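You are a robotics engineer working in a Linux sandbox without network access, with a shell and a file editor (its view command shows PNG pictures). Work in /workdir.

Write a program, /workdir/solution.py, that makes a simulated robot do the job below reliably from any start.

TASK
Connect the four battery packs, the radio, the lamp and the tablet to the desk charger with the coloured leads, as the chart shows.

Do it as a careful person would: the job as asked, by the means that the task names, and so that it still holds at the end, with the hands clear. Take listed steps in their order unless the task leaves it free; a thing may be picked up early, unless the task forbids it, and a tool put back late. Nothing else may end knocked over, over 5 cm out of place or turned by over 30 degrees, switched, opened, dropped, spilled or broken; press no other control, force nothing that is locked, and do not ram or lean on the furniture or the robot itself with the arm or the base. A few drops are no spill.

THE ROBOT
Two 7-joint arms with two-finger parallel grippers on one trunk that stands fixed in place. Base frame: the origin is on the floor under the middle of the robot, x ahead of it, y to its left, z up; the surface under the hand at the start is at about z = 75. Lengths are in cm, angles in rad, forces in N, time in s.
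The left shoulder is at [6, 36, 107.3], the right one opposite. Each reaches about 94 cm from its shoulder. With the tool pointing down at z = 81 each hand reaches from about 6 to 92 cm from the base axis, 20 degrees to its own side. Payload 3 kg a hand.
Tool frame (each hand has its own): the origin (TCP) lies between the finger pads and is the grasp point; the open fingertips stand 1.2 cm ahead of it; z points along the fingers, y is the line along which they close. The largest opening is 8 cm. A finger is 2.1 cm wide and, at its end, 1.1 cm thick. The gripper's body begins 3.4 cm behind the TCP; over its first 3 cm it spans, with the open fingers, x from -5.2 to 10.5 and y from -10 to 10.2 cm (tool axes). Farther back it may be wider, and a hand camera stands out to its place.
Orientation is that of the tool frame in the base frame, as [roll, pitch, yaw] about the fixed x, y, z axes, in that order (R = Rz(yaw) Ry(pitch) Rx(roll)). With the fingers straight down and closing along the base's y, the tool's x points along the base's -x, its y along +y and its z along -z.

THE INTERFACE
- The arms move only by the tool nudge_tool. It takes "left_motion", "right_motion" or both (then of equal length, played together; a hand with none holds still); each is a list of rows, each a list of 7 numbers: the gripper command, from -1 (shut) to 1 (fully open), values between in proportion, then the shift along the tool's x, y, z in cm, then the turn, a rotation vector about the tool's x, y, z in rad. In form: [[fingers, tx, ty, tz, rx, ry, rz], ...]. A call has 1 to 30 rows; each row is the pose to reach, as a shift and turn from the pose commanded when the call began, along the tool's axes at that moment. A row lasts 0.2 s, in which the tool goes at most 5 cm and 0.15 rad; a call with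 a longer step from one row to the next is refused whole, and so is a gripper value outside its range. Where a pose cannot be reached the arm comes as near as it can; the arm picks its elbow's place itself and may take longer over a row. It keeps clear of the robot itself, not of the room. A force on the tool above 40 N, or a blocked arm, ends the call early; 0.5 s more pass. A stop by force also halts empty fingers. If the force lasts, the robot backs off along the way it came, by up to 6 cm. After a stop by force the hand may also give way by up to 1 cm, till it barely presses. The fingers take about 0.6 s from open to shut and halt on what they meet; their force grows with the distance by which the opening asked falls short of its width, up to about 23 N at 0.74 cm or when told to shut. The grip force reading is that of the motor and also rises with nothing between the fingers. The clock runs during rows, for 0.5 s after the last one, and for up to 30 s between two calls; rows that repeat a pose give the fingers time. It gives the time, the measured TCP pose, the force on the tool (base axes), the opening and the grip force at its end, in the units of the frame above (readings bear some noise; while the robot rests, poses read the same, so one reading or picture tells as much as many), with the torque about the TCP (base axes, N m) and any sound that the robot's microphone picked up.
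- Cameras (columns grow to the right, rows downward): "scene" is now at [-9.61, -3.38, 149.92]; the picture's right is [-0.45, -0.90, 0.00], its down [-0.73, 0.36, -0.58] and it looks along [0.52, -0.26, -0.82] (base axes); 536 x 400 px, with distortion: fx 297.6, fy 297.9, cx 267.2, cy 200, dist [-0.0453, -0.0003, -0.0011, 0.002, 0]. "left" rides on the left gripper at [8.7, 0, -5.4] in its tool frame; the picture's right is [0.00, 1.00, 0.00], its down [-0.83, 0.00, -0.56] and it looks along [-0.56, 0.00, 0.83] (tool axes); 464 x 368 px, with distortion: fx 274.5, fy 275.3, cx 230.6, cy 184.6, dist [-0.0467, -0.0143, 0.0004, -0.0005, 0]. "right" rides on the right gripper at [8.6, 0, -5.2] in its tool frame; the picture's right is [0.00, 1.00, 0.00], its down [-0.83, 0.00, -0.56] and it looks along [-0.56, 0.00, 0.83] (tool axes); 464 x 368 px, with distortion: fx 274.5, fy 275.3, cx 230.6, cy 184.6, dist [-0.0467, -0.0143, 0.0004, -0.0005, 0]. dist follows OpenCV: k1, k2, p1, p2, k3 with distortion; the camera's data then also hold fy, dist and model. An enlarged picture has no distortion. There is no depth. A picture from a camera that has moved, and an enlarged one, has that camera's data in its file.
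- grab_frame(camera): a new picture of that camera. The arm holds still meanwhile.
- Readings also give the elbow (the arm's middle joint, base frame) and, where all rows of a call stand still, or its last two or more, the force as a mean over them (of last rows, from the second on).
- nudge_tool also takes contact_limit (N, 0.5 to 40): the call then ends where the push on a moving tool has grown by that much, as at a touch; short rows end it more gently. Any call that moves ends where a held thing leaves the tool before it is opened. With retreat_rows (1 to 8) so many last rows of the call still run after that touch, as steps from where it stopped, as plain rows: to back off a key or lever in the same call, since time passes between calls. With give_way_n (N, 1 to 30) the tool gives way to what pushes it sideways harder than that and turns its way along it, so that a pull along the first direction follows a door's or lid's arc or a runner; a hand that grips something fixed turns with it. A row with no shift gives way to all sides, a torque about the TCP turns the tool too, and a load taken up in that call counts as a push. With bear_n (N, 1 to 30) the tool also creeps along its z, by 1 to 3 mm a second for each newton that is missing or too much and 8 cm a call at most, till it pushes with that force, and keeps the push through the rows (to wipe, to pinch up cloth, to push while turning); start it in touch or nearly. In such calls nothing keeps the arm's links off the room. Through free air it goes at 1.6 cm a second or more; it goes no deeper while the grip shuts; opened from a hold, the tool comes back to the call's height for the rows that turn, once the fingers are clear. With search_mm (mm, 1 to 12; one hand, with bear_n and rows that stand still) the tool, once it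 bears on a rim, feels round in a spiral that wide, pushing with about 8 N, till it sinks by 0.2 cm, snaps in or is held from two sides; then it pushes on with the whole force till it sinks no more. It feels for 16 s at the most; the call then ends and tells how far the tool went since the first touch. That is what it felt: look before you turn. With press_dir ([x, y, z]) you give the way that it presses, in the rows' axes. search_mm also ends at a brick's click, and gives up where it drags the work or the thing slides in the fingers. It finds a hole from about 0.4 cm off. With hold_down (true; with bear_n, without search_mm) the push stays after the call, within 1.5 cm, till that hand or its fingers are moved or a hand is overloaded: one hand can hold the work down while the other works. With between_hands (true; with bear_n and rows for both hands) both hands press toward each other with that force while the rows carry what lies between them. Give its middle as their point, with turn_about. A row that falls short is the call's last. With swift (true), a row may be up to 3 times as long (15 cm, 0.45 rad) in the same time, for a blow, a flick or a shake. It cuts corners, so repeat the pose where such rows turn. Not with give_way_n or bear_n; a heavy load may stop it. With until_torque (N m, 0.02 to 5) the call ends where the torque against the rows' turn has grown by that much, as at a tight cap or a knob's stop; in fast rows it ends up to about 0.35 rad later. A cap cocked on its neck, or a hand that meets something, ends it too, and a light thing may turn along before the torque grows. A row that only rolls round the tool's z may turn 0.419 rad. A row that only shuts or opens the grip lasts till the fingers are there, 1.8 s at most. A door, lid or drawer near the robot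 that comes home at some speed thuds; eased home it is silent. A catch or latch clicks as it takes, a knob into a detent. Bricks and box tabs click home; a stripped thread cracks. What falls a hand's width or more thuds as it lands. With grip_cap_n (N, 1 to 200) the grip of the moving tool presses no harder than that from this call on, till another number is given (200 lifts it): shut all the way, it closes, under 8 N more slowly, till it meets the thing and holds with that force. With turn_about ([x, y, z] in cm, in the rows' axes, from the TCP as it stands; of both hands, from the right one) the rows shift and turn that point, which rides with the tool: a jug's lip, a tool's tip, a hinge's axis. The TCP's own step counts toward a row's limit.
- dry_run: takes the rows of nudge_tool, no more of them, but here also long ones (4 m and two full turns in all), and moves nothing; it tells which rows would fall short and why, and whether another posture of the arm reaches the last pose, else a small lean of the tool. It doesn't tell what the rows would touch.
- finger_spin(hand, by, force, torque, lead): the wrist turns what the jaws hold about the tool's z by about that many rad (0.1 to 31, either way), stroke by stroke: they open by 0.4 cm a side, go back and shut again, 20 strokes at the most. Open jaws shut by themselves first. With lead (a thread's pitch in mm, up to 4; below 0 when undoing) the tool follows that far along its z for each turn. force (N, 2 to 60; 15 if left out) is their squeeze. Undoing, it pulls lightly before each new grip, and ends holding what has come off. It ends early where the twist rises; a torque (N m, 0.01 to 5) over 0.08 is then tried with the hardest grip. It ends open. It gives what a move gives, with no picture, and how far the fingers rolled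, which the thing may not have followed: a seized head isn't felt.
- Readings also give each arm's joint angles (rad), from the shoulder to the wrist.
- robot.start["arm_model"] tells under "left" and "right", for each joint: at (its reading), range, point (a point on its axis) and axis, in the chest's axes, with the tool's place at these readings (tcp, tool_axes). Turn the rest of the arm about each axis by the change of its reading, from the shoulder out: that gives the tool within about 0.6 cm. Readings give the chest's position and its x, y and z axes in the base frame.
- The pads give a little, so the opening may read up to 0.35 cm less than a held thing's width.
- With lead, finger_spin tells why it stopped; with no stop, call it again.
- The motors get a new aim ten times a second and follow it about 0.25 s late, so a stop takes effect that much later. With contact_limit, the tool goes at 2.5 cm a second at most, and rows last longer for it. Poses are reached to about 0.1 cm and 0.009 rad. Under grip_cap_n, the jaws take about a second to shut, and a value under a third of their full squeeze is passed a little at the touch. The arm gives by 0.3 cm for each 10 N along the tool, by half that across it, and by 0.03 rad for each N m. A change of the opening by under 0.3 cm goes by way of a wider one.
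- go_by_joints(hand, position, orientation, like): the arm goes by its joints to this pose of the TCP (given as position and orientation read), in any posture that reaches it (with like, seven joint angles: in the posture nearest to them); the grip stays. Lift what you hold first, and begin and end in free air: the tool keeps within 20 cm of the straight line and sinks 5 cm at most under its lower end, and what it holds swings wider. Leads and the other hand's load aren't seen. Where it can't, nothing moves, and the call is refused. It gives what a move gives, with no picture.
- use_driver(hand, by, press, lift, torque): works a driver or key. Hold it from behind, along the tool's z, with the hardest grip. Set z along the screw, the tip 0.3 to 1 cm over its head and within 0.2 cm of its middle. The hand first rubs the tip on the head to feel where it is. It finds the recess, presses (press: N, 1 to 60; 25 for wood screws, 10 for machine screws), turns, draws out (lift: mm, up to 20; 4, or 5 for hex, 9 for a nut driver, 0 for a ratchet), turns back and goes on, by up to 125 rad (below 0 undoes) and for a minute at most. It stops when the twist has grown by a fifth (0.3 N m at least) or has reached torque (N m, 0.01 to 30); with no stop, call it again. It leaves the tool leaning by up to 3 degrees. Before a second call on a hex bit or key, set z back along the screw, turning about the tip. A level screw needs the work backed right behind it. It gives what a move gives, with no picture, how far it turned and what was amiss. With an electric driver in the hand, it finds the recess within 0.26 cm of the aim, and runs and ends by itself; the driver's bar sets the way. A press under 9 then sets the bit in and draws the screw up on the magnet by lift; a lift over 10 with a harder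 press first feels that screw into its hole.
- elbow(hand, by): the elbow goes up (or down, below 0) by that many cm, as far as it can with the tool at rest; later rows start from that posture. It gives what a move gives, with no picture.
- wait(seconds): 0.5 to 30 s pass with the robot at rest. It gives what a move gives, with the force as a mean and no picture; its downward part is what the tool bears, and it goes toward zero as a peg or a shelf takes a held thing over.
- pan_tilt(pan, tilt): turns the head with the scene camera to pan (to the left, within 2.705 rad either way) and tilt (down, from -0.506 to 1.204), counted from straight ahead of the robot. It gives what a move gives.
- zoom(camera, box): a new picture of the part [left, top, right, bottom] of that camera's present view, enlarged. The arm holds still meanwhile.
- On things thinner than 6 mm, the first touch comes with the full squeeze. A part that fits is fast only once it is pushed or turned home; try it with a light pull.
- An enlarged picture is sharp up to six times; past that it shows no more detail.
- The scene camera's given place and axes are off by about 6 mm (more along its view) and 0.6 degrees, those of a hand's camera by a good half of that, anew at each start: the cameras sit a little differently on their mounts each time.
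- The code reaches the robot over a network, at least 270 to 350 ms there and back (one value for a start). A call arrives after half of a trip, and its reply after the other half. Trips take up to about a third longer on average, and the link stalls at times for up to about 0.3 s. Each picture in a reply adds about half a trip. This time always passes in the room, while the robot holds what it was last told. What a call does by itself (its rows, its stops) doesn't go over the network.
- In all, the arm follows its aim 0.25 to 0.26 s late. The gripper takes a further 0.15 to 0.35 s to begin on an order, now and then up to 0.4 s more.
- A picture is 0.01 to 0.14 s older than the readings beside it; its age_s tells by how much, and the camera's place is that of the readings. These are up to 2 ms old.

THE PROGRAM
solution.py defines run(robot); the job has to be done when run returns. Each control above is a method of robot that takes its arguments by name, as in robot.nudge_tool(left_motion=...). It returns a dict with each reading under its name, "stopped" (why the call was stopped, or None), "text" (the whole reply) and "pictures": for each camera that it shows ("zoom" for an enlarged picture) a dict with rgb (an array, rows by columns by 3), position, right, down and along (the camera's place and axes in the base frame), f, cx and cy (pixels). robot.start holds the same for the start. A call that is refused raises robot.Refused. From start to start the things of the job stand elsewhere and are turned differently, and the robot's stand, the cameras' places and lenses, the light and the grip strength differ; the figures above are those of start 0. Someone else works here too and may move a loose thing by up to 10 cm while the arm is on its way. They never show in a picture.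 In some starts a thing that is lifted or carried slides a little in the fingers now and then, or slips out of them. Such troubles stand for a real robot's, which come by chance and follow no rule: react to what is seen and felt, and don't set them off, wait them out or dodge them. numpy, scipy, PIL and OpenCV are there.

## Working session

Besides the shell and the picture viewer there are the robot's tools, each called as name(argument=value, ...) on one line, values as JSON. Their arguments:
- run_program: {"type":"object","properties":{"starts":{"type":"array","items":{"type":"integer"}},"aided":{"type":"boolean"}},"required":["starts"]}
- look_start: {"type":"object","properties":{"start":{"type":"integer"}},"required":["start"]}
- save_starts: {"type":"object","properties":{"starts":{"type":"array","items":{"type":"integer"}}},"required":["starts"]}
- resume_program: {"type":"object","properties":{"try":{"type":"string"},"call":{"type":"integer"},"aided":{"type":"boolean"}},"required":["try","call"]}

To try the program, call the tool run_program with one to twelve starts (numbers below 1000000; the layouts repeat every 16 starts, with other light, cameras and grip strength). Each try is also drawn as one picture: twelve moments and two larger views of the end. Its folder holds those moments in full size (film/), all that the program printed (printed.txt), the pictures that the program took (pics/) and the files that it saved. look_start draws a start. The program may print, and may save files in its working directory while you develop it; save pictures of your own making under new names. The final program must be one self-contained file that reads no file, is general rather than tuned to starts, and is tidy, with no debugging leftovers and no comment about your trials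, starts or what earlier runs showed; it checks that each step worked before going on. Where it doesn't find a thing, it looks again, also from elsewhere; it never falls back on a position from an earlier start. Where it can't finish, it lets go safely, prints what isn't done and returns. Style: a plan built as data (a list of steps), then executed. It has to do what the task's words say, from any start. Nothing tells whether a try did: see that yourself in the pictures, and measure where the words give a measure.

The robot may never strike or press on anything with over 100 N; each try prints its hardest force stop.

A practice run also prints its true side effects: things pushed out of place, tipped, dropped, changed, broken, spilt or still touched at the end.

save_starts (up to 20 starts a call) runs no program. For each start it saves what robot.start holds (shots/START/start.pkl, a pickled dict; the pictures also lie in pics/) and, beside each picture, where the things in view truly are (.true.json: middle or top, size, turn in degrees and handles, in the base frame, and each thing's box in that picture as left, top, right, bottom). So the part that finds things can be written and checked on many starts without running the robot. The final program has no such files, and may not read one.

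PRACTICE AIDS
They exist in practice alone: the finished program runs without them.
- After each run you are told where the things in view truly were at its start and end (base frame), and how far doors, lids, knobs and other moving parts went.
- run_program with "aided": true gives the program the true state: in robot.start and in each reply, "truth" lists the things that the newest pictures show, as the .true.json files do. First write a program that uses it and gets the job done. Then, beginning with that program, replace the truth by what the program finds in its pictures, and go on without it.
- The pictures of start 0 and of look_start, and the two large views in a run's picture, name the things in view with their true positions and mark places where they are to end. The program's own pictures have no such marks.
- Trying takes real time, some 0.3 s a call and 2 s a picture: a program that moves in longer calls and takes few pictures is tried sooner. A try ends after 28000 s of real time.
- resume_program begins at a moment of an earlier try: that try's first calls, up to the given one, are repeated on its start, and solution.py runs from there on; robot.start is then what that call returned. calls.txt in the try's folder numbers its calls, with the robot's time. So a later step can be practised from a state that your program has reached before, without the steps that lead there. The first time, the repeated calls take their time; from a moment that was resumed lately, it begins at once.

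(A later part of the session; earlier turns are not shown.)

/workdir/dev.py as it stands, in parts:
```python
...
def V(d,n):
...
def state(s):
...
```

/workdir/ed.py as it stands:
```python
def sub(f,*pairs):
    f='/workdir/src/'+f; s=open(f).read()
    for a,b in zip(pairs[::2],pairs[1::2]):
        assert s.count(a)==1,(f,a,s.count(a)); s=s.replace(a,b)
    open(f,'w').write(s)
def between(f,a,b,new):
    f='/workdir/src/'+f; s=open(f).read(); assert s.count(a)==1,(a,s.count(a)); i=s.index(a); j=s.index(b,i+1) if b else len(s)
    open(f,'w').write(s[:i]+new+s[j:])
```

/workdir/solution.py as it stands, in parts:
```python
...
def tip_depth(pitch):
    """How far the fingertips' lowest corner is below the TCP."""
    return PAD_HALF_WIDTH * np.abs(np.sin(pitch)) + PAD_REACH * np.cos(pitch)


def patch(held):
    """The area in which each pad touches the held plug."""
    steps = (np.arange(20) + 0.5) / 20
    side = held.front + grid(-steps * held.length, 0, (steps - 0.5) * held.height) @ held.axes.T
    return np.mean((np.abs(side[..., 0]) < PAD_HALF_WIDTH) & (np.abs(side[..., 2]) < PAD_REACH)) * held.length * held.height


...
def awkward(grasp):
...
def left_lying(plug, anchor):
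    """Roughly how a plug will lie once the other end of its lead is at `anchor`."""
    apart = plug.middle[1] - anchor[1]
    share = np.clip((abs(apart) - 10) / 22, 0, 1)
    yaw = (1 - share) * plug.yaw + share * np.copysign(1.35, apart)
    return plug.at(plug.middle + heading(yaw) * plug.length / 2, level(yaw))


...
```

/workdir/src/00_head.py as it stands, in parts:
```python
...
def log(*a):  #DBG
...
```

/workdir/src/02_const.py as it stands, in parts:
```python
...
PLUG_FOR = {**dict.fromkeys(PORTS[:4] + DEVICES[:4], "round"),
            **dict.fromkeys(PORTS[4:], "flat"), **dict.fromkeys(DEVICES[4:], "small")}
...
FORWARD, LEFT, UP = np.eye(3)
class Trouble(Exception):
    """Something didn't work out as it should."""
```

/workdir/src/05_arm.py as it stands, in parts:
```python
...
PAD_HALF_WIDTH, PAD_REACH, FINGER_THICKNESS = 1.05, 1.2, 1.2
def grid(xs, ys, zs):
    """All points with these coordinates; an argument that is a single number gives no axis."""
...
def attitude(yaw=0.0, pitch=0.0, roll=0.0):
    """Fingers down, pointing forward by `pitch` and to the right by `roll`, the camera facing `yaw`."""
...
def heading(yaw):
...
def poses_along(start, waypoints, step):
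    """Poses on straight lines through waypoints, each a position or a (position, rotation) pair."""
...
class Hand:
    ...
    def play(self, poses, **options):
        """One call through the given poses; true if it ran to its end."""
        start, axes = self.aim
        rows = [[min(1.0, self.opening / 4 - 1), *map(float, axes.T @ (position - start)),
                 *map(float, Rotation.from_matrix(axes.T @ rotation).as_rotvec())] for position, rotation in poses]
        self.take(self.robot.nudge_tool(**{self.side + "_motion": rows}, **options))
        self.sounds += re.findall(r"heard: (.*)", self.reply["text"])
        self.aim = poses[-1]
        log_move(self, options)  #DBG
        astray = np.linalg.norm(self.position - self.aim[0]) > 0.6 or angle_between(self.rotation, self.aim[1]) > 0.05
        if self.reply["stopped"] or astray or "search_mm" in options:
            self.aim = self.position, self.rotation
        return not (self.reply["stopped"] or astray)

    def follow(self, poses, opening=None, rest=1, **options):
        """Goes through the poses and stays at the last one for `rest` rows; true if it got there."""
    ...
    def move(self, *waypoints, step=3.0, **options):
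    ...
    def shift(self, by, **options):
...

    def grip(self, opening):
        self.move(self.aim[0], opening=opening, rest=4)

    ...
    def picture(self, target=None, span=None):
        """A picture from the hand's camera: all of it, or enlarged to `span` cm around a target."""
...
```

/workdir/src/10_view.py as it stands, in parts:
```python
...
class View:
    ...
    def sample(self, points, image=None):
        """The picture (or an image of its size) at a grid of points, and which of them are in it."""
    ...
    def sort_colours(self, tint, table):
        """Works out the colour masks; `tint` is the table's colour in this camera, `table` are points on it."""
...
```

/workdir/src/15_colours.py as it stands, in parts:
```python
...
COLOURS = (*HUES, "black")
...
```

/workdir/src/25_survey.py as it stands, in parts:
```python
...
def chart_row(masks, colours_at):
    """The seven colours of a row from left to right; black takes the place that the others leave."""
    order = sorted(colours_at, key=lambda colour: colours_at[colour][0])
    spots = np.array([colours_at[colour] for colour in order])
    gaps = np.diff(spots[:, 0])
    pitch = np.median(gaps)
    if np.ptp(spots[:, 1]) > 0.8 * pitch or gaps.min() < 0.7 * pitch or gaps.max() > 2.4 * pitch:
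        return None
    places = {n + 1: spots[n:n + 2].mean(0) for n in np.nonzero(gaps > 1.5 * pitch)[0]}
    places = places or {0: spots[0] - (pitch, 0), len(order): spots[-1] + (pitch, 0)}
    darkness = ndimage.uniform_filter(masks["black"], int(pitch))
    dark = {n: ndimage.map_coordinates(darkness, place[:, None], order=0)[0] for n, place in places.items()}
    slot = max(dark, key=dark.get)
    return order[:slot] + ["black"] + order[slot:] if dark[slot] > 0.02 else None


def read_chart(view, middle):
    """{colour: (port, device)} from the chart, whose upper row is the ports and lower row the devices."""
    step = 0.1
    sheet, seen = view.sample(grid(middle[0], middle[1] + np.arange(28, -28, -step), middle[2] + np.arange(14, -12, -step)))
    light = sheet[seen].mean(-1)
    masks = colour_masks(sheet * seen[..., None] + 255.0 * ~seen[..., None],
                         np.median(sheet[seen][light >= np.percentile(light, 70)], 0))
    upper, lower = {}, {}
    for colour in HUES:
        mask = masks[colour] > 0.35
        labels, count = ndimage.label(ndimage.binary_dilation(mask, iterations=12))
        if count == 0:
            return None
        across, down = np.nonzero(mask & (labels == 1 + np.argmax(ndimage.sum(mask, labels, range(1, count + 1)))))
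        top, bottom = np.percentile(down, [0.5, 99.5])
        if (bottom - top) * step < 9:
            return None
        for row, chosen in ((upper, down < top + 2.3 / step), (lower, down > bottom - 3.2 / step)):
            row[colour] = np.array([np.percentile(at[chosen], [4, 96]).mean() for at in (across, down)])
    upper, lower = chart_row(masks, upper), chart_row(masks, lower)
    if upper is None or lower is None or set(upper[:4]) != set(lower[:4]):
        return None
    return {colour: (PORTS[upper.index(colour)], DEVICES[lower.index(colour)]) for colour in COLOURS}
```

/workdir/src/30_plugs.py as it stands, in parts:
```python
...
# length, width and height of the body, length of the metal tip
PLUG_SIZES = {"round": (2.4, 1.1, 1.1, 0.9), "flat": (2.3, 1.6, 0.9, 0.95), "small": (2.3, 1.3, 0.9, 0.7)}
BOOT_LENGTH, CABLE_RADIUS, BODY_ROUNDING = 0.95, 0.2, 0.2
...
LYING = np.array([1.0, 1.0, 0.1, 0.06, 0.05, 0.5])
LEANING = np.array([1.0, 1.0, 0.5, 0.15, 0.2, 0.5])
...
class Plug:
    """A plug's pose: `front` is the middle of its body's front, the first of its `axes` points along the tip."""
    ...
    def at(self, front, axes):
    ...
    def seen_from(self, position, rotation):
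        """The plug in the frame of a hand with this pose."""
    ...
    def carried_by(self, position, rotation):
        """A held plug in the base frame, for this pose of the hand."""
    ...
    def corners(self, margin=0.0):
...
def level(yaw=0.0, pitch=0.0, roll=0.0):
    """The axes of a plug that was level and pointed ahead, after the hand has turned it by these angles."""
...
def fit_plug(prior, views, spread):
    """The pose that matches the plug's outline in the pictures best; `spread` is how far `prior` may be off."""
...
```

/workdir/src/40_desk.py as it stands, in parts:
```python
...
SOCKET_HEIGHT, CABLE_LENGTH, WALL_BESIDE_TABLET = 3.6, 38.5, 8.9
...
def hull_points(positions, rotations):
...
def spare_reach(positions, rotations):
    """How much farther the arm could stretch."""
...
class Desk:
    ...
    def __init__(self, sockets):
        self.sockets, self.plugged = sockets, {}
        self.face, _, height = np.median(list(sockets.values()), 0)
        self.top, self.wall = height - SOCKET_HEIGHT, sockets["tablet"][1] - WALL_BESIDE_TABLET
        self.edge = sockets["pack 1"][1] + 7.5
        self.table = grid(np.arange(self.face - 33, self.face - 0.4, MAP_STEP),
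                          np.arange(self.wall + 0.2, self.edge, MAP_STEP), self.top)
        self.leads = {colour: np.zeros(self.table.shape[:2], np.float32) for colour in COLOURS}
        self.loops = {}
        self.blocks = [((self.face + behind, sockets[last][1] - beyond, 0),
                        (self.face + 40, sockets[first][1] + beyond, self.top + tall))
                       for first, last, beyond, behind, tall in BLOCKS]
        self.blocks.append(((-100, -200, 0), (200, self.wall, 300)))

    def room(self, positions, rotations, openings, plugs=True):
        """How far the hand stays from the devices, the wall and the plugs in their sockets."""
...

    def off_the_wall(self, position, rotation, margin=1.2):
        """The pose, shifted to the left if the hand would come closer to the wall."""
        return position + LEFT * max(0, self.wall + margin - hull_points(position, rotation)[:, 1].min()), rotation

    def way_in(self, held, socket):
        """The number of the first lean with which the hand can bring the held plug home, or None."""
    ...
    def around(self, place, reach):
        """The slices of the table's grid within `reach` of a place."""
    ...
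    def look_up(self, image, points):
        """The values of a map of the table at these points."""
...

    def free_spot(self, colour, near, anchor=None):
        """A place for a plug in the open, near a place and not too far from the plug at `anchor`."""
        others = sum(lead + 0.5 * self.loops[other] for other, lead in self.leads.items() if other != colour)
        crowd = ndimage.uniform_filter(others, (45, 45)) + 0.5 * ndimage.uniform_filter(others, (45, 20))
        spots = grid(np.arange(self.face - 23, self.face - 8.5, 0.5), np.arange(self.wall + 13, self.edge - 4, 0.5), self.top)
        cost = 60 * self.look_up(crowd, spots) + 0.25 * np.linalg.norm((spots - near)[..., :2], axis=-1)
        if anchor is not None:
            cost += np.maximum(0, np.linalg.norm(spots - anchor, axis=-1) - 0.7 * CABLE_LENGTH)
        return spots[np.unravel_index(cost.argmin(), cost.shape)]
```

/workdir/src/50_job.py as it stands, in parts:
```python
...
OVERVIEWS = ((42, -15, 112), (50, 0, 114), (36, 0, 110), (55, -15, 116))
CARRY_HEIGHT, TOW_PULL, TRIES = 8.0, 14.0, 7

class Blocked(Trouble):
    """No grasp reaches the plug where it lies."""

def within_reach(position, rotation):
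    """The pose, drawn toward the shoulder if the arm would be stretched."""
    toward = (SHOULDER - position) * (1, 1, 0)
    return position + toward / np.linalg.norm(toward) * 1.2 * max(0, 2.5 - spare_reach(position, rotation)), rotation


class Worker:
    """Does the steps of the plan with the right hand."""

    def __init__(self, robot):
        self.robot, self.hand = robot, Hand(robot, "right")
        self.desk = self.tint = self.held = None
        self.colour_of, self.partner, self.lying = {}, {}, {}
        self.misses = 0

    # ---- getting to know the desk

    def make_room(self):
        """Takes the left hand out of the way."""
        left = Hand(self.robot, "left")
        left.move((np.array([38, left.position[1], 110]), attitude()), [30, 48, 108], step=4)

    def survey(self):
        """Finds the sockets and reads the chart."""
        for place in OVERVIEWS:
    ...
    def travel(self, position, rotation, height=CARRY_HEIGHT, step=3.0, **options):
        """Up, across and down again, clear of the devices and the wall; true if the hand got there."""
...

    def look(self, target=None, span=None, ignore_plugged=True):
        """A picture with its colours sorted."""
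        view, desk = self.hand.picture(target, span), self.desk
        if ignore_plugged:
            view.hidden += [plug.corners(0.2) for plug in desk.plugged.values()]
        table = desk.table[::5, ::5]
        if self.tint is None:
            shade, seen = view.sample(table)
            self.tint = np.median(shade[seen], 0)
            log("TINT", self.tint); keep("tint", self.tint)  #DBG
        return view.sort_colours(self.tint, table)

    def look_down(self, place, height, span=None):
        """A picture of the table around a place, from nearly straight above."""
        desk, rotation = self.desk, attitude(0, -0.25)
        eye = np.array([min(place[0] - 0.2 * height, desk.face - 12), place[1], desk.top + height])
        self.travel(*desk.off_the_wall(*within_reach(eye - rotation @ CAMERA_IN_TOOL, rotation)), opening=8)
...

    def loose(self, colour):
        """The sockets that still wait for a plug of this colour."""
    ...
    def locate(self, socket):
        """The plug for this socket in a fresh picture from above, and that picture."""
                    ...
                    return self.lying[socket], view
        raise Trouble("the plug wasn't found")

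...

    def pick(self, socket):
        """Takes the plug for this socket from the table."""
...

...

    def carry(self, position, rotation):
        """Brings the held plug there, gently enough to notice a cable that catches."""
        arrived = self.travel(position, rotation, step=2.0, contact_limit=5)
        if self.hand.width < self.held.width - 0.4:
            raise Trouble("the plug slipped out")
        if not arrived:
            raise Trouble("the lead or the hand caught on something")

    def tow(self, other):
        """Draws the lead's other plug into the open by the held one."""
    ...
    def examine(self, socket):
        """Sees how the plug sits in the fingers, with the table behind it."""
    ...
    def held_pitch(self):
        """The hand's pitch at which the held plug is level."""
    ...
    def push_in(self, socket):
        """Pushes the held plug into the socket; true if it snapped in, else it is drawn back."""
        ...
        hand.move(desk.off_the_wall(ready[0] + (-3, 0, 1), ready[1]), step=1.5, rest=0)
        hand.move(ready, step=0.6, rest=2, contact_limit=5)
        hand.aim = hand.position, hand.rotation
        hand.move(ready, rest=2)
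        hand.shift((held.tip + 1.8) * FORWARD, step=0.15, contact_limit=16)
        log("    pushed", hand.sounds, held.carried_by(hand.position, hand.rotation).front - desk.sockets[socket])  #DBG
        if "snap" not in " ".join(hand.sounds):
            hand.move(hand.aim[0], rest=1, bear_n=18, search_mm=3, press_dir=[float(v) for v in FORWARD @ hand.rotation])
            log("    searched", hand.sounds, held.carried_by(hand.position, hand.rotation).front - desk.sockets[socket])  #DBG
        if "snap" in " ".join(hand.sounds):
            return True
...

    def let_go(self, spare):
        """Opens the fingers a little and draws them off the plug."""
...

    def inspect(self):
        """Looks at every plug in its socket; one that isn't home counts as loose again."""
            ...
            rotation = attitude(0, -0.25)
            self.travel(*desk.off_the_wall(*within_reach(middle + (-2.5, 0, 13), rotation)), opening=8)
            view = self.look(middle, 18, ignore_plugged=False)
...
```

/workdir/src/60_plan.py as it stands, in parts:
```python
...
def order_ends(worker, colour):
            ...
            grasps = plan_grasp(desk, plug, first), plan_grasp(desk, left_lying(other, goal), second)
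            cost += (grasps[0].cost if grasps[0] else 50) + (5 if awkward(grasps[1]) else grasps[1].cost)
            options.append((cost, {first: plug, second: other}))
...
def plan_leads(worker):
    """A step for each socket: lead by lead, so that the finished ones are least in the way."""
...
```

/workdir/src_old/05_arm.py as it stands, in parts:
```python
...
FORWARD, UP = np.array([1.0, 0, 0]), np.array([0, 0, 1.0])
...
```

View /workdir/m.png

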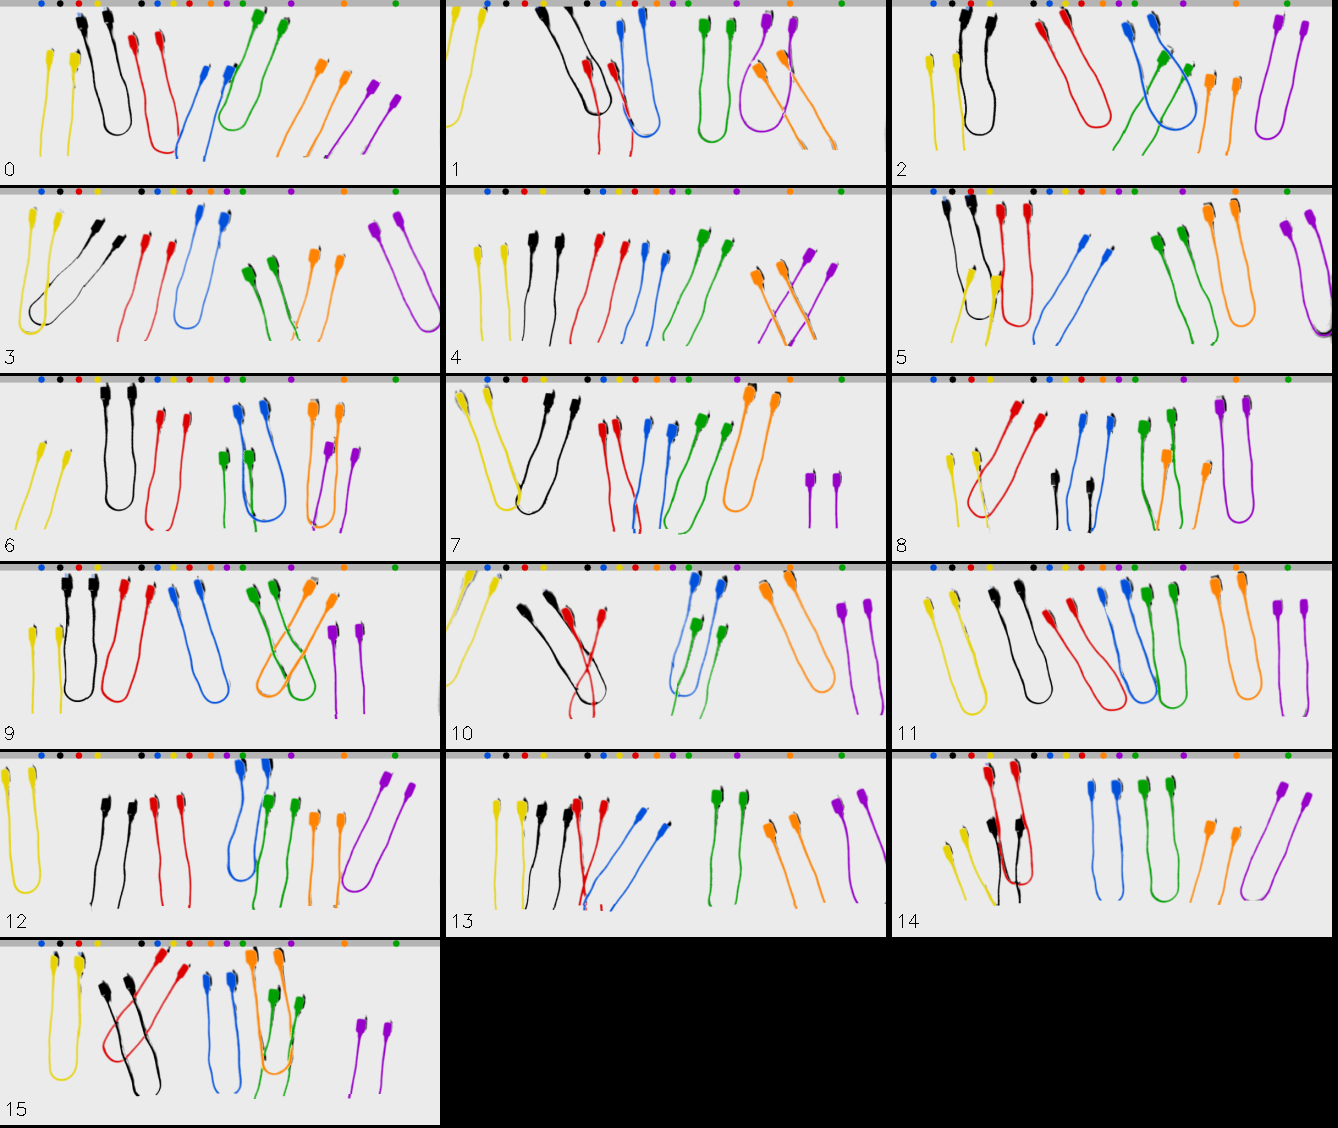

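```bash
cd /workdir && grep -B1 "^CHART" runs/020_start10/log.txt | grep PIC; python sh.py 020_start10 3 1.2 13 14 15 16 17 18
```

```text
    PIC 13 read_chart
    PIC 14 read_chart
    PIC 15 read_chart
    PIC 16 read_chart
    PIC 17 read_chart
```

View /workdir/m.png

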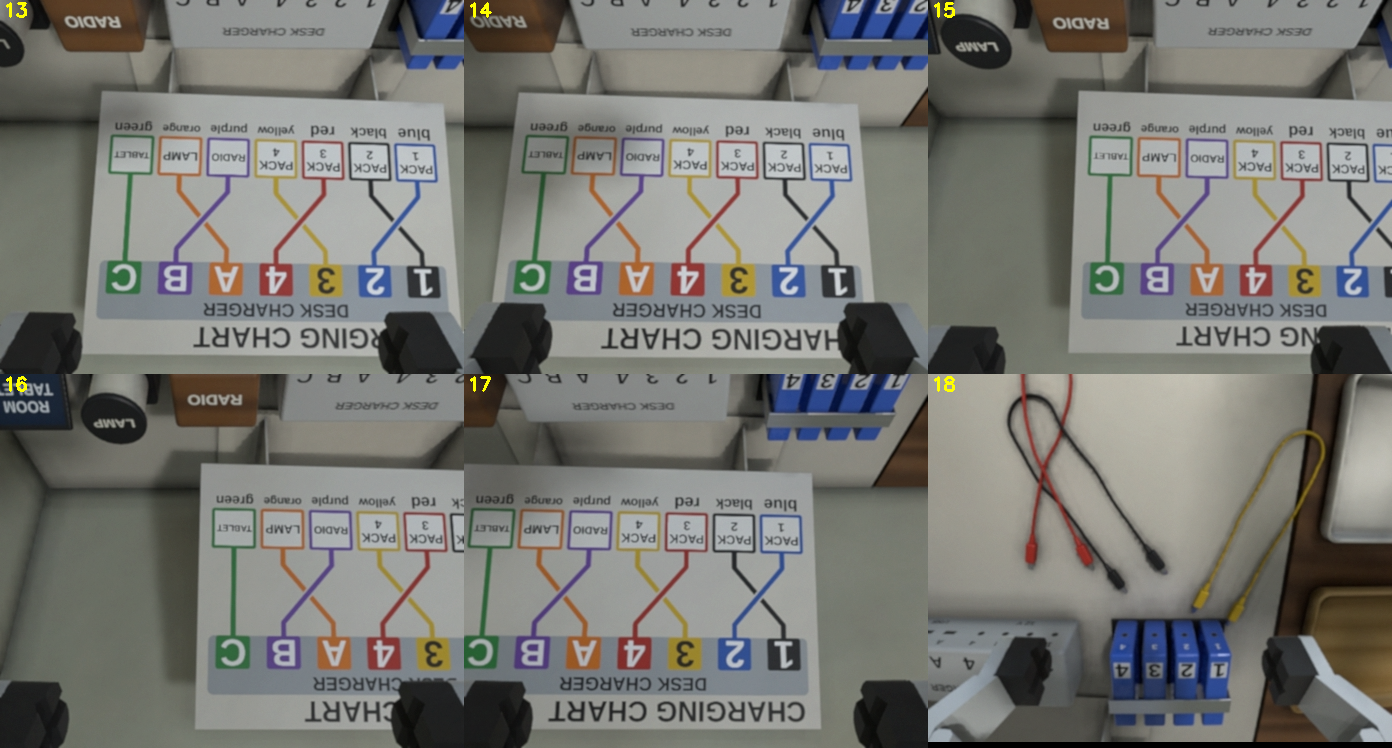

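```bash
cd /workdir && cat > t10.py <<'E'
from dev import *
import dev
src=open('src/25_survey.py').read()
def test(d,verbose=False):
    sock=pickle.load(open(f'runs/{d}/desk.pkl','rb'))[1]
    ns=[int(x) for x in re.findall(r'PIC (\d+) read_chart',open(f'runs/{d}/log.txt').read())]
    out=[]
    for n,aside in zip(ns,(0,6,-6,-12,12,0)):
        c=read_chart(V(d,n),sock['port A']+(18,aside-1,15)); out.append(None if c is None else ''.join(k[0]+v[0][-1]+v[1][-1] for k,v in sorted(c.items())))
    print(d,out)
if len(sys.argv)>1:
    old=chart_row
    def cr(m,c): print({k:v.round().tolist() for k,v in c.items()}); r=old(m,c); print(r); return r
    dev.chart_row=cr; test('020_start10')
else:
    for s in range(16): test(f'0{19 if s<8 else 20}_start{s}')
E
python t10.py v
```

```text
{'red': [232.0, 22.0], 'orange': [286.0, 22.0], 'yellow': [179.0, 22.0], 'green': [394.0, 24.0], 'blue': [128.0, 21.0], 'purple': [340.0, 23.0]}
['black', 'blue', 'yellow', 'red', 'orange', 'purple', 'green']
{'red': [164.0, 195.0], 'orange': [345.0, 202.0], 'yellow': [224.0, 198.0], 'green': [408.0, 204.0], 'blue': [48.0, 192.0], 'purple': [284.0, 200.0]}
None
{'red': [289.0, 21.0], 'orange': [342.0, 22.0], 'yellow': [236.0, 21.0], 'green': [452.0, 23.0], 'blue': [184.0, 20.0], 'purple': [396.0, 22.0]}
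['black', 'blue', 'yellow', 'red', 'orange', 'purple', 'green']
{'red': [228.0, 196.0], 'orange': [410.0, 204.0], 'yellow': [288.0, 198.0], 'green': [474.0, 205.0], 'blue': [110.0, 192.0], 'purple': [349.0, 202.0]}
None
{'red': [175.0, 22.0], 'orange': [228.0, 22.0], 'yellow': [122.0, 22.0], 'green': [337.0, 24.0], 'blue': [70.0, 22.0], 'purple': [282.0, 24.0]}
['black', 'blue', 'yellow', 'red', 'orange', 'purple', 'green']
{'red': [101.0, 194.0], 'orange': [280.0, 200.0], 'yellow': [160.0, 196.0], 'green': [342.0, 202.0], 'blue': [20.0, 106.0], 'purple': [220.0, 198.0]}
None
{'red': [346.0, 22.0], 'orange': [400.0, 22.0], 'yellow': [292.0, 22.0], 'green': [509.0, 24.0], 'blue': [238.0, 21.0], 'purple': [455.0, 23.0]}
['black', 'blue', 'yellow', 'red', 'orange', 'purple', 'green']
{'red': [291.0, 193.0], 'orange': [474.0, 199.0], 'yellow': [351.0, 196.0], 'green': [533.0, 200.0], 'blue': [173.0, 190.0], 'purple': [412.0, 198.0]}
['blue', 'black', 'red', 'yellow', 'purple', 'orange', 'green']
020_start10 [None, None, None, None, 'b12b21gCtoAppBor43y34']
```

```bash
cd /workdir && python - <<'E'
from ed import *
between('25_survey.py','    places = {n + 1: spots','def read_chart','''    free = np.nonzero(gaps > 1.5 * pitch)[0] + 1
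    if len(free) == 0:
        darkness = ndimage.uniform_filter(masks["black"], int(pitch))
        first, last = ndimage.map_coordinates(darkness, (spots[[0, -1]] + [(-pitch, 0), (pitch, 0)]).T, order=0)
        free = [0] * int(first > 3 * last + 0.01) + [len(order)] * int(last > 3 * first + 0.01)
    return order[:free[0]] + ["black"] + order[free[0]:] if len(free) == 1 else None


''')
sub('25_survey.py','np.arange(14, -12, -step)','np.arange(16, -12, -step)')
E
python t10.py
```

```text
019_start0 ['b12b21gCtoAppBor43y34']
019_start1 ['b12b21gCtoAppBor43y34']
019_start2 ['b12b21gCtoAppBor43y34']
019_start3 ['b12b21gCtoAppBor43y34']
019_start4 ['b12b21gCtoAppBor43y34']
019_start5 ['b12b21gCtoAppBor43y34']
019_start6 ['b12b21gCtoAppBor43y34']
019_start7 ['b12b21gCtoAppBor43y34']
020_start8 ['b12b21gCtoAppBor43y34']
020_start9 ['b12b21gCtoAppBor43y34']
020_start10 ['b12b21gCtoAppBor43y34', 'b12b21gCtoAppBor43y34', None, None, 'b12b21gCtoAppBor43y34']
020_start11 ['b12b21gCtoAppBor43y34']
020_start12 ['b12b21gCtoAppBor43y34']
020_start13 ['b12b21gCtoAppBor43y34']
020_start14 ['b12b21gCtoAppBor43y34']
020_start15 ['b12b21gCtoAppBor43y34']
```

```bash
cd /workdir && cp -r src src_v1 && cat > src/45_grasp.py <<'E'
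# ---------------------------------------------------------------- grasps

Grasp = namedtuple("Grasp", "position rotation opening cost")

FIRM_PATCH, REGRASP_COST, HOPELESS, OVER_CABLES, OVER_TABLE = 0.42, 2.5, 9.0, 0.45, 0.1

# spare opening and the hand's shift to the left; the wide ones sweep a plug away from the wall as they shut
JAWS = ((0.55, 0), (1.2, 0), (1.2, 0.3), (1.2, -0.3), (2.0, 0.6), (2.0, -0.6), (3.4, 1.3), (4.8, 2.0), (6.2, 2.7))


def choices(turns, pitches, rolls, backs, lifts):
    """Rows of: turn against the plug, pitch, roll, TCP behind the plug's front, fingertips' lift, and JAWS."""
    return np.array([(*hold, *jaws) for *hold, jaws in itertools.product(turns, pitches, rolls, backs, lifts, JAWS)])


PLUG_CHOICES = choices(np.linspace(-0.6, 0.6, 9), (0, 0.2, 0.35, 0.48, 0.55), (0, 0.08, -0.08, 0.15, -0.15),
                       (1.0, 1.85, 2.05, 2.3), (0, OVER_CABLES))
CABLE_CHOICES = choices(np.linspace(-0.8, 0.8, 9), (0, 0.15, 0.3), (0,), (1.4,), (0,))


def tip_depth(pitch):
    """How far the fingertips' lowest corner is below the TCP."""
    return PAD_HALF_WIDTH * np.abs(np.sin(pitch)) + PAD_REACH * np.cos(pitch)


def patch(held):
    """The area in which each pad touches the held plug."""
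    steps = (np.arange(20) + 0.5) / 20
    side = held.front + grid(-steps * held.length, 0, (steps - 0.5) * held.height) @ held.axes.T
    return np.mean((np.abs(side[..., 0]) < PAD_HALF_WIDTH) & (np.abs(side[..., 2]) < PAD_REACH)) * held.length * held.height


def clutter(desk, plug):
    """Maps of what is in the fingers' way: cables low enough to pass over, and what stands higher."""
    low, high = np.zeros((2, *desk.table.shape[:2]), np.float32)
    part = desk.around(plug.middle, 10)
    along, aside, _ = np.moveaxis((desk.table[part] - plug.front) @ level(plug.yaw), -1, 0)
    fringe = (np.abs(aside) < plug.width / 2 + 0.3) & (along < 1.2) & (along > -4.2)
    body = (np.abs(aside) < plug.width / 2 - 0.15) & (along < -0.15) & (along > 0.15 - plug.length)
    for colour, lead in desk.leads.items():
        itself = fringe if colour == plug.colour else fringe & ~body & (colour == "black")
        lead = np.clip(2 * lead[part] - 0.5, 0, 1) * ~itself
        low[part] = np.maximum(low[part], lead)
        high[part] = np.maximum(high[part], ndimage.grey_dilation(np.maximum(ndimage.grey_opening(lead, 7), lead * body), 3))
    return low, high


def hand_poses(desk, plug, rows):
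    """The hand's positions, rotations and openings for these choices."""
    turn, pitch, roll, back, lift, spare, aside = rows.T
    yaw, grip = plug.yaw + turn, plug.point(-1.4)
    openings = plug.width + spare + 2.0 * np.abs(np.sin(turn)) + plug.height * np.abs(np.sin(roll))
    lowest = desk.top + OVER_TABLE + lift + tip_depth(pitch) + (openings / 2 + FINGER_THICKNESS) * np.abs(np.sin(roll))
    heights = np.maximum(lowest, grip[2] - plug.height / 2 + tip_depth(pitch) - 0.2)
    sideways = aside + (heights - grip[2]) * np.tan(roll)
    positions = grip - (back - 1.4)[:, None] * heading(yaw) + sideways[:, None] * heading(yaw + np.pi / 2)
    positions[:, 2] = heights
    return positions, attitude(yaw, pitch, roll), openings


def cheapest(desk, plug, rows, cost):
    """The best of the choices that leave the hand room, once what is in the fingers' way is counted; or None."""
    turn, pitch, roll, back, lift, spare, aside = rows.T
    positions, rotations, openings = hand_poses(desk, plug, rows)
    raised = lift + (plug.width + 1.5 + 2 * np.maximum(0, aside * np.sign(roll))) * np.abs(roll)
    possible = (openings <= 8) & (np.abs(plug.yaw + turn) < 2.2) & (raised <= max(0, plug.height - 0.4))
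    cost = np.where(possible, cost + 1.5 * np.abs(turn) + 4 * turn ** 2 + 6 * np.abs(roll) + lift
                    + 0.3 * np.abs(spare - 1.2) + 0.4 * (spare < 1) + 0.3 * np.abs(aside), np.inf)
    low, high = clutter(desk, plug)
    x, y = grid(np.linspace(-1, 1, 9) * PAD_HALF_WIDTH, np.linspace(-1, 1, 25), 0).reshape(-1, 3).T[:2]
    best, order = None, np.argsort(cost)
    for some in np.split(order, np.arange(250, len(order), 250)):
        bound = best.cost if best else HOPELESS
        if cost[some[0]] > bound:
            break
        hull = hull_points(positions[some], rotations[some]).min(1)
        keep = (hull[:, 2] > desk.top + 0.4) & (hull[:, 1] > desk.wall + 0.45) & (spare_reach(positions[some], rotations[some]) > 0)
        some, close = some[keep], hull[keep, 2] < desk.top + 1.3
        span = openings[some, None] / 2 + FINGER_THICKNESS + 0.15
        tips = np.stack(np.broadcast_arrays(x, y * span, PAD_REACH), -1) @ rotations[some].transpose(0, 2, 1) + positions[some, None]
        above = tips[..., 2] - desk.top
        in_the_way = desk.look_up(low, tips) * np.where(above < OVER_CABLES + 0.05, 1, 0.1) + 2 * desk.look_up(high, tips) * (above < 1.5)
        total = cost[some] + 0.4 * close + 16 * span[:, 0] * in_the_way.mean(1)
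        some, total = some[total < bound], total[total < bound]
        if len(some):
            total[desk.room(positions[some], rotations[some], openings[some]) < 0.3] = np.inf
            if np.isfinite(total.min()):
                n = some[total.argmin()]
                best = Grasp(positions[n], rotations[n], openings[n], total.min())
                chosen = rows[n]  #DBG
    log("    grasp", plug, (chosen.round(2).tolist(), round(float(best.cost), 2)) if best else None)  #DBG
    return best


def plan_grasp(desk, plug, socket, misses=0):
    """The best way to take a plug for this socket, or None; after a miss the choice is varied."""
    _, pitch, roll, back, lift, _, _ = PLUG_CHOICES.T
    holds, which = np.unique(np.c_[pitch, back, lift + np.abs(roll) * (plug.width + 1.5) / 2], axis=0, return_inverse=True)
    extra = []
    for tilt, behind, above in holds:
        front = np.array([behind, 0, plug.height / 2 - tip_depth(tilt) - OVER_TABLE - above])
        held = plug.at(front, np.eye(3)).seen_from(np.zeros(3), attitude(0, tilt))
        lean, area = desk.way_in(held, socket), patch(held)
        extra.append(np.inf if area < 0.25 else REGRASP_COST if lean is None or area < FIRM_PATCH + 0.05 else 0.15 * lean)
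    cost = np.array(extra)[which.ravel()] + 0.8 * np.abs(pitch - 0.35) + 0.5 * np.abs(back - 1.85)
    chance = np.random.default_rng(misses)
    for column in PLUG_CHOICES.T if misses else ():
        values, which = np.unique(column, return_inverse=True)
        cost += 0.5 * chance.random(len(values))[which]
    return cheapest(desk, plug, PLUG_CHOICES, cost)


def cable_pieces(desk, plug):
    """Follows the cable from a plug; gives its pieces, each with its distance from the plug's middle."""
    lead = ndimage.gaussian_filter(desk.leads[plug.colour], 1.5)
    point, yaw = plug.point(-plug.length - BOOT_LENGTH) * (1, 1, 0) + (desk.top + CABLE_RADIUS) * UP, plug.yaw
    for step in range(1, 21):
        yaws = yaw + np.linspace(-0.5, 0.5, 21)
        score = desk.look_up(lead, point - np.multiply.outer((0.5, 1, 1.5), heading(yaws))).mean(0) - 0.1 * np.abs(yaws - yaw)
        if score.max() < 0.08:
            return
        yaw = yaws[score.argmax()]
        point = point - heading(yaw)
        facing = np.arctan(np.tan(yaw))
        yield step + plug.length / 2 + BOOT_LENGTH, yaw, Plug(plug.colour, "cable", point + 1.4 * heading(facing), level(facing))


def plan_drag(desk, plug, anchor):
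    """Where to pinch a plug's cable, and the hand's poses that then draw the plug into the open; or None."""
    pinches = [(cheapest(desk, piece, CABLE_CHOICES, 2 * CABLE_CHOICES[:, 1] + 0.2 * distance), distance, yaw)
               for distance, yaw, piece in cable_pieces(desk, plug)]
    pinches = [pinch for pinch in pinches if pinch[0]]
    ends = desk.spots(29, 2.0)
    for grasp, distance, yaw in sorted(pinches, key=lambda pinch: pinch[0].cost)[:3]:
        toward = (plug.middle - ends) * (1, 1, 0)
        far, yaws = np.linalg.norm(toward, axis=1), np.arctan2(toward[:, 1], toward[:, 0])
        cost = desk.crowding(plug.colour, ends + distance * heading(yaws)) + 0.1 * far + 5 * np.maximum(0, np.abs(yaws) - 1)
        cost[far < distance + 3.5] = np.inf
        if anchor is not None:
            cost[np.linalg.norm(ends - anchor, axis=1) > CABLE_LENGTH - distance] = np.inf
        start = grasp.position + 1.2 * UP, grasp.rotation
        facing = np.arctan2(-grasp.rotation[0, 1], grasp.rotation[1, 1])
        for n in np.argsort(cost)[:min(40, np.isfinite(cost).sum())]:
            turned = np.clip(facing + np.angle(np.exp(1j * (yaws[n] - yaw))), -1.5, 1.5)
            poses = [start] + poses_along(start, [(np.r_[ends[n, :2], start[0][2]], attitude(turned))], 1.0)
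            if desk.room(*map(np.array, zip(*poses)), np.zeros(len(poses))).min() > 0.3:
                log("    drag", distance, grasp.position, "->", ends[n], round(float(turned), 2), round(float(cost[n]), 1))  #DBG
                return grasp, poses, plug.at(ends[n] + (distance + plug.length / 2) * heading(yaws[n]), level(yaws[n]))
    return None


def left_lying(plug, anchor):
    """Roughly how a plug will lie once the other end of its lead is at `anchor`."""
    apart = plug.middle[1] - anchor[1]
    share = np.clip((abs(apart) - 10) / 22, 0, 1)
    yaw = (1 - share) * plug.yaw + share * np.copysign(1.35, apart)
    return plug.at(plug.middle + heading(yaw) * plug.length / 2, level(yaw))
E
python - <<'E'
from ed import *
sub('30_plugs.py','''"small": (2.3, 1.3, 0.9, 0.7)}''','''"small": (2.3, 1.3, 0.9, 0.7),
              "cable": (2.8, 0.4, 0.4, 0.0)}''')
between('40_desk.py','    def free_spot',None,'''    def spots(self, depth, step):
        """Places on the table, clear of the devices and the wall, up to `depth` before the sockets."""
        return grid(np.arange(self.face - depth, self.face - 7, step), np.arange(self.wall + 11.5, self.edge - 4, step),
                    self.top).reshape(-1, 3)

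    def crowding(self, colour, places):
        """How bad these places are for a plug: other leads lie or will lie there, or the hand has little room."""
        others = sum(lead + 0.5 * self.loops[other] for other, lead in self.leads.items() if other != colour)
        crowd = ndimage.uniform_filter(others, (45, 45)) + 0.5 * ndimage.uniform_filter(others, (20, 20))
        return (60 * self.look_up(crowd, places) + 2 * np.maximum(0, self.wall + 13 - places[:, 1])
                + 1.5 * np.maximum(0, places[:, 0] - (self.face - 8)))

    def free_spot(self, colour, near, anchor):
        """A place for a plug in the open, near a place and not too far from the plug at `anchor`, if there is one."""
        spots = self.spots(23, 0.5)
        cost = self.crowding(colour, spots) + 0.25 * np.linalg.norm((spots - near)[:, :2], axis=1)
        if anchor is not None:
            cost += np.maximum(0, np.linalg.norm(spots - anchor, axis=1) - 0.7 * CABLE_LENGTH)
        return spots[cost.argmin()]
''')
sub('40_desk.py','sockets["pack 1"][1] + 7.5','sockets["pack 1"][1] + 8.5',
'''    def off_the_wall(''','''    def shapes(self):
        """The corners of boxes that hold the devices."""
        return [grid([low[0] - 0.5, low[0] + 8], [low[1] - 0.6, high[1] + 0.6], [self.top, high[2]]).reshape(-1, 3)
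                for low, high in self.blocks[:-2]]

    def off_the_wall(''')
sub('05_arm.py','''    def grip(self, opening):''','''    def settle(self, **options):
        """Makes up for the little that the hand is off the pose it was sent to."""
        goal, self.aim = self.aim, (self.position, self.rotation)
        return self.move(goal, rest=2, **options)

    def grip(self, opening):''')

between('50_job.py','    def look(self, target','    def look_down','''    def look(self, target=None, span=None, ignore_plugged=True):
        """A picture with its colours sorted."""
        view, desk = self.hand.picture(target, span), self.desk
        view.hidden += desk.shapes() + [plug.corners(0.2) for plug in desk.plugged.values() if ignore_plugged]
        table = desk.table[::5, ::5]
        if self.tint is None:
            shade, seen = view.sample(table)
            self.tint = np.median(shade[seen], 0)
            log("TINT", self.tint); keep("tint", self.tint)  #DBG
        return view.sort_colours(self.tint, table)

''')
sub('50_job.py','        self.misses = 0\n\n    # ---- getting','\n    # ---- getting',
'''        raise Trouble("the plug wasn't found")''','''        raise Lost("its plug wasn't found")''',
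'''def within_reach''','''class Lost(Trouble):
    """The plug isn't in any picture."""


def within_reach''','CARRY_HEIGHT, TOW_PULL, TRIES = 8.0, 14.0, 7','CARRY_HEIGHT, TOW_PULL, TRIES = 8.0, 14.0, 6')
between('50_job.py','    def pick(self','    def carry','''    def pick(self, socket, misses):
        """Takes the plug for this socket from the table."""
        hand, desk = self.hand, self.desk
        plug, above = self.locate(socket)
        grasp = plan_grasp(desk, plug, socket, misses)
        if grasp is None:
            raise Blocked("the plug lies out of the hand's reach")
        self.hover(grasp)
        views = [above, self.look(plug.middle, 9)]
        lying, leaning = (fit_plug(plug, views, spread) for spread in (LYING, LEANING))
        closer = leaning if leaning.match > lying.match + 0.04 else lying
        log("    second look", lying, leaning)  #DBG
        if closer.match < 0.4:
            raise Trouble("the plug isn't where it was seen")
        if closer.match > 0.7:
            plug, grasp = closer, plan_grasp(desk, closer, socket, misses) or grasp
        self.close_on(grasp, plug.width)
        held = plug.seen_from(hand.position, hand.rotation)
        along = held.axes[:, 0] * (1, 0, 1) / np.hypot(*held.axes[::2, 0])
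        self.held = held.at(held.point(-1.4) * (1, 0, 1) + 1.4 * along, np.c_[along, LEFT, np.cross(along, LEFT)])
        back = max(0, plug.point(plug.tip)[0] - (desk.face - 4))
        hand.move(hand.aim[0] + 1.3 * UP, hand.aim[0] + (-back, 0, 1.8), step=0.5, rest=0, contact_limit=6)

    def hover(self, grasp):
        if not self.travel(grasp.position + HOVER * UP, grasp.rotation, opening=grasp.opening):
            raise Trouble("the hand didn't get over the plug")

    def close_on(self, grasp, width):
        """Comes down around a plug or cable of that width and shuts the fingers; it lines itself up with them."""
        hand = self.hand
        hand.move((grasp.position + HOVER * UP, grasp.rotation), grasp.position + 1.5 * UP, opening=grasp.opening, step=1.2, rest=2)
        if hand.move(grasp.position, step=0.2, rest=2, contact_limit=2.5) and abs(hand.position[2] - grasp.position[2]) > 0.05:
            hand.settle(contact_limit=2.5)
        log("    touch off", hand.position - grasp.position)  #DBG
        if hand.position[2] > grasp.position[2] + 0.45:
            raise Trouble("something is under the fingers")
        slant = abs(hand.rotation[2, 1])
        while hand.opening > width + 2.2 or slant > 0.05 and hand.opening > width + 0.31:
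            narrower = max(width + 0.3, hand.opening - 1.6)
            hand.shift(-UP * (hand.opening - narrower) / 2 * slant, opening=narrower, rest=1, contact_limit=6)
        hand.grip(0)
        if not -0.27 < hand.width - width < 0.1:
            hand.grip(max(hand.width, width) + 1)
            raise Trouble("the fingers don't hold it alone")

    def drag_out(self, socket):
        """Draws a plug that the fingers can't get at into the open by its cable."""
        hand, desk, plug = self.hand, self.desk, self.lying[socket]
        self.look_down(plug.point(-7), 30)
        drag = plan_drag(desk, plug, self.anchor(socket))
        if drag is None:
            raise Trouble("its cable is out of the hand's reach")
        grasp, poses, self.lying[socket] = drag
        self.hover(grasp)
        self.close_on(grasp._replace(position=grasp.position - 0.07 * UP), 2 * CABLE_RADIUS)
        hand.follow(poses, contact_limit=5)
        hand.shift(-0.8 * UP, step=0.3, contact_limit=2.5)
        self.let_go(1.2)

    def anchor(self, socket):
        """Where the other end of this socket's lead is plugged in, or None."""
        partner = self.desk.plugged.get(self.partner[socket])
        return partner.middle if partner else None

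''')
sub('50_job.py','CARRY_HEIGHT, TOW_PULL, TRIES = 8.0, 14.0, 6','HOVER, CARRY_HEIGHT, TOW_PULL, TRIES = 4.5, 8.0, 14.0, 6',
'''        hand.move(ready, step=0.6, rest=2, contact_limit=5)
        hand.aim = hand.position, hand.rotation
        hand.move(ready, rest=2)
        hand.shift((held.tip + 1.8) * FORWARD, step=0.15, contact_limit=16)
''','''        if not hand.move(ready, step=0.6, rest=2, contact_limit=5):
            hand.shift(-3 * FORWARD, step=0.4)
            return False
        hand.settle()
        self.check_hold()
        hand.shift((held.tip + 1.8) * FORWARD, step=0.15, contact_limit=16)
''','''        if "snap" not in " ".join(hand.sounds):
''','''        if "snap" not in hand.sounds:
            self.check_hold()
''','''        if "snap" in " ".join(hand.sounds):''','''        if "snap" in hand.sounds:''',
'''        if self.hand.width < self.held.width - 0.4:
            raise Trouble("the plug slipped out")
        if not arrived:
            raise Trouble("the lead or the hand caught on something")
''','''        self.check_hold()
        if not arrived:
            raise Trouble("the lead or the hand caught on something")

    def check_hold(self):
        if self.hand.width < self.held.width - 0.4:
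            raise Trouble("the plug slipped out")
''')
sub('05_arm.py','''self.sounds += re.findall(r"heard: (.*)", self.reply["text"])''','''self.sounds += re.findall(r"\\w+", " ".join(re.findall(r"heard: (.*)", self.reply["text"])))''')
between('50_job.py','    def let_go','    def inspect','''    def let_go(self, opening):
        """Opens the fingers and draws them off what they held."""
        hand = self.hand
        hand.grip(opening)
        self.held = None
        hand.move(hand.aim[0] - 2.2 * hand.aim[1][:, 2], step=0.5, rest=0)

    def put_down(self, socket):
        """Lays the held plug on a free part of the table."""
        hand, desk, held = self.hand, self.desk, self.held
        if hand.width > held.width - 0.4:
            spot = desk.free_spot(held.colour, hand.position, self.anchor(socket)) - 0.7 * FORWARD
            pitch = np.clip(self.held_pitch(), 0, 0.45)
            self.travel(spot + (tip_depth(pitch) + 2.5) * UP, attitude(0, pitch), step=2.0, contact_limit=5)
            hand.move([*hand.aim[0][:2], desk.top + tip_depth(pitch) + 0.2], step=0.3, contact_limit=2.5)
        self.lying[socket] = held.carried_by(hand.position, hand.rotation)
        self.let_go(held.width + 0.8)

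    def seat(self, socket):
        """Puts the held plug into the socket and lets go of it."""
        desk, colour = self.desk, self.held.colour
        for _ in range(2):
            self.examine(socket)
            if self.push_in(socket):
                desk.plugged[socket] = self.held.at(desk.sockets[socket], np.eye(3))
                if not self.loose(colour):
                    desk.leads[colour] = desk.loops[colour].copy()
                log("DONE", socket)  #DBG
                return self.let_go(self.held.width + 0.3)
        raise Trouble("the plug didn't snap in")

    def with_plug(self, socket, action):
        """Takes the plug for this socket and acts with it; after a trouble it tries again in another way."""
        misses = 0
        for _ in range(TRIES):
            log("STEP", action.__name__, socket, self.colour_of[socket], "misses", misses)  #DBG
            try:
                self.pick(socket, misses)
                return action(socket)
            except Lost:
                raise
            except Trouble as trouble:
                log("TROUBLE", trouble)  #DBG
                last = trouble
            misses = 0 if self.held else misses + 1
            if self.held:
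                self.put_down(socket)
            elif isinstance(last, Blocked) or misses % 2 == 0:
                try:
                    self.drag_out(socket)
                except Trouble as trouble:
                    log("TROUBLE in drag", trouble)  #DBG
                    last = trouble
        raise last

    def deliver(self, socket):
        """Seats the held plug, after towing the lead's other end out if the hand couldn't get at that."""
        desk, partner = self.desk, self.partner[socket]
        other = None if partner in desk.plugged else self.lying.get(partner)
        if other and not plan_grasp(desk, left_lying(other, desk.sockets[socket]), partner):
            self.lying[partner] = self.tow(other)
        self.seat(socket)

    # ---- the steps

    def plug_in(self, socket):
        """Brings the right plug to this socket and pushes it home."""
        self.with_plug(socket, self.deliver)

    def set_aside(self, socket):
        """Lays the plug for this socket in the open, away from the sockets that it lay under."""
        self.with_plug(socket, self.put_down)

''')
sub('50_job.py','within_reach(middle + (-2.5, 0, 13), rotation)','within_reach(middle + (1.5, 0, 13), rotation)')
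sub('60_plan.py','(5 if awkward(grasps[1]) else grasps[1].cost)','(grasps[1].cost if grasps[1] else 5)')
E
cat > t11.py <<'E'
from dev import *
import dev
out=[]
dev.log=lambda *a: out.append(' '.join(map(str,a)))
for s in eval(sys.argv[1]):
    w=state(s); out.clear(); t=time.time()
    sh=w.desk.table.shape[:2]
    for c in COLOURS: l=w.desk.leads[c]; w.desk.leads[c]=np.pad(l,((0,0),(0,sh[1]-l.shape[1])))
    plan=plan_leads(w); print(s,round(time.time()-t,1),[o for o in out if o.startswith('PLAN')][0].replace("('plu', ",'').replace("'",'').replace(')',''))
    for k in PLUG_FOR:
        out.clear(); g=plan_grasp(w.desk,w.lying[k],k)
        if g is None or g.cost>1.5:
            print('   ',k,out[-1][10:]); out.clear(); t=time.time(); d=plan_drag(w.desk,w.lying[k],None); print('        ',out[-1] if d else 'NO DRAG',round(time.time()-t,1))
E
python t11.py "range(16)"
```

```text
0 38.4 PLAN [pack 2, port 1, port 4, pack 3, pack 4, port 3, lamp, port A, port C, tablet, port 2, pack 1, port B, radio]
1 55.3 PLAN [pack 2, port 1, port C, tablet, (set, pack 4, port 2, pack 1, port 4, pack 3, pack 4, port 3, port B, radio, lamp, port A]
    port 1 black round [57.713 -9.967 75.572] ypr [ 0.455  0.009 -0.028] m0.91 NoneTraceback (most recent call last):
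  File "/workdir/t11.py", line 13, in <module>
    print('   ',k,out[-1][10:]); out.clear(); t=time.time(); d=plan_drag(w.desk,w.lying[k],None); print('        ',out[-1] if d else 'NO DRAG',round(time.time()-t,1))
                                                               ~~~~~~~~~^^^^^^^^^^^^^^^^^^^^^^^^
  File "/workdir/src/45_grasp.py", line 137, in plan_drag
    cost = desk.crowding(plug.colour, ends + distance * heading(yaws)) + 0.1 * far + 5 * np.maximum(0, np.abs(yaws) - 1)
           ~~~~~~~~~~~~~^^^^^^^^^^^^^^^^^^^^^^^^^^^^^^^^^^^^^^^^^^^^^^
  File "/workdir/src/40_desk.py", line 134, in crowding
    others = sum(lead + 0.5 * self.loops[other] for other, lead in self.leads.items() if other != colour)
  File "/workdir/src/40_desk.py", line 134, in <genexpr>
    others = sum(lead + 0.5 * self.loops[other] for other, lead in self.leads.items() if other != colour)
                 ~~~~~^~~~~~~~~~~~~~~~~~~~~~~~~
ValueError: operands could not be broadcast together with shapes (326,816) (326,806) 
```

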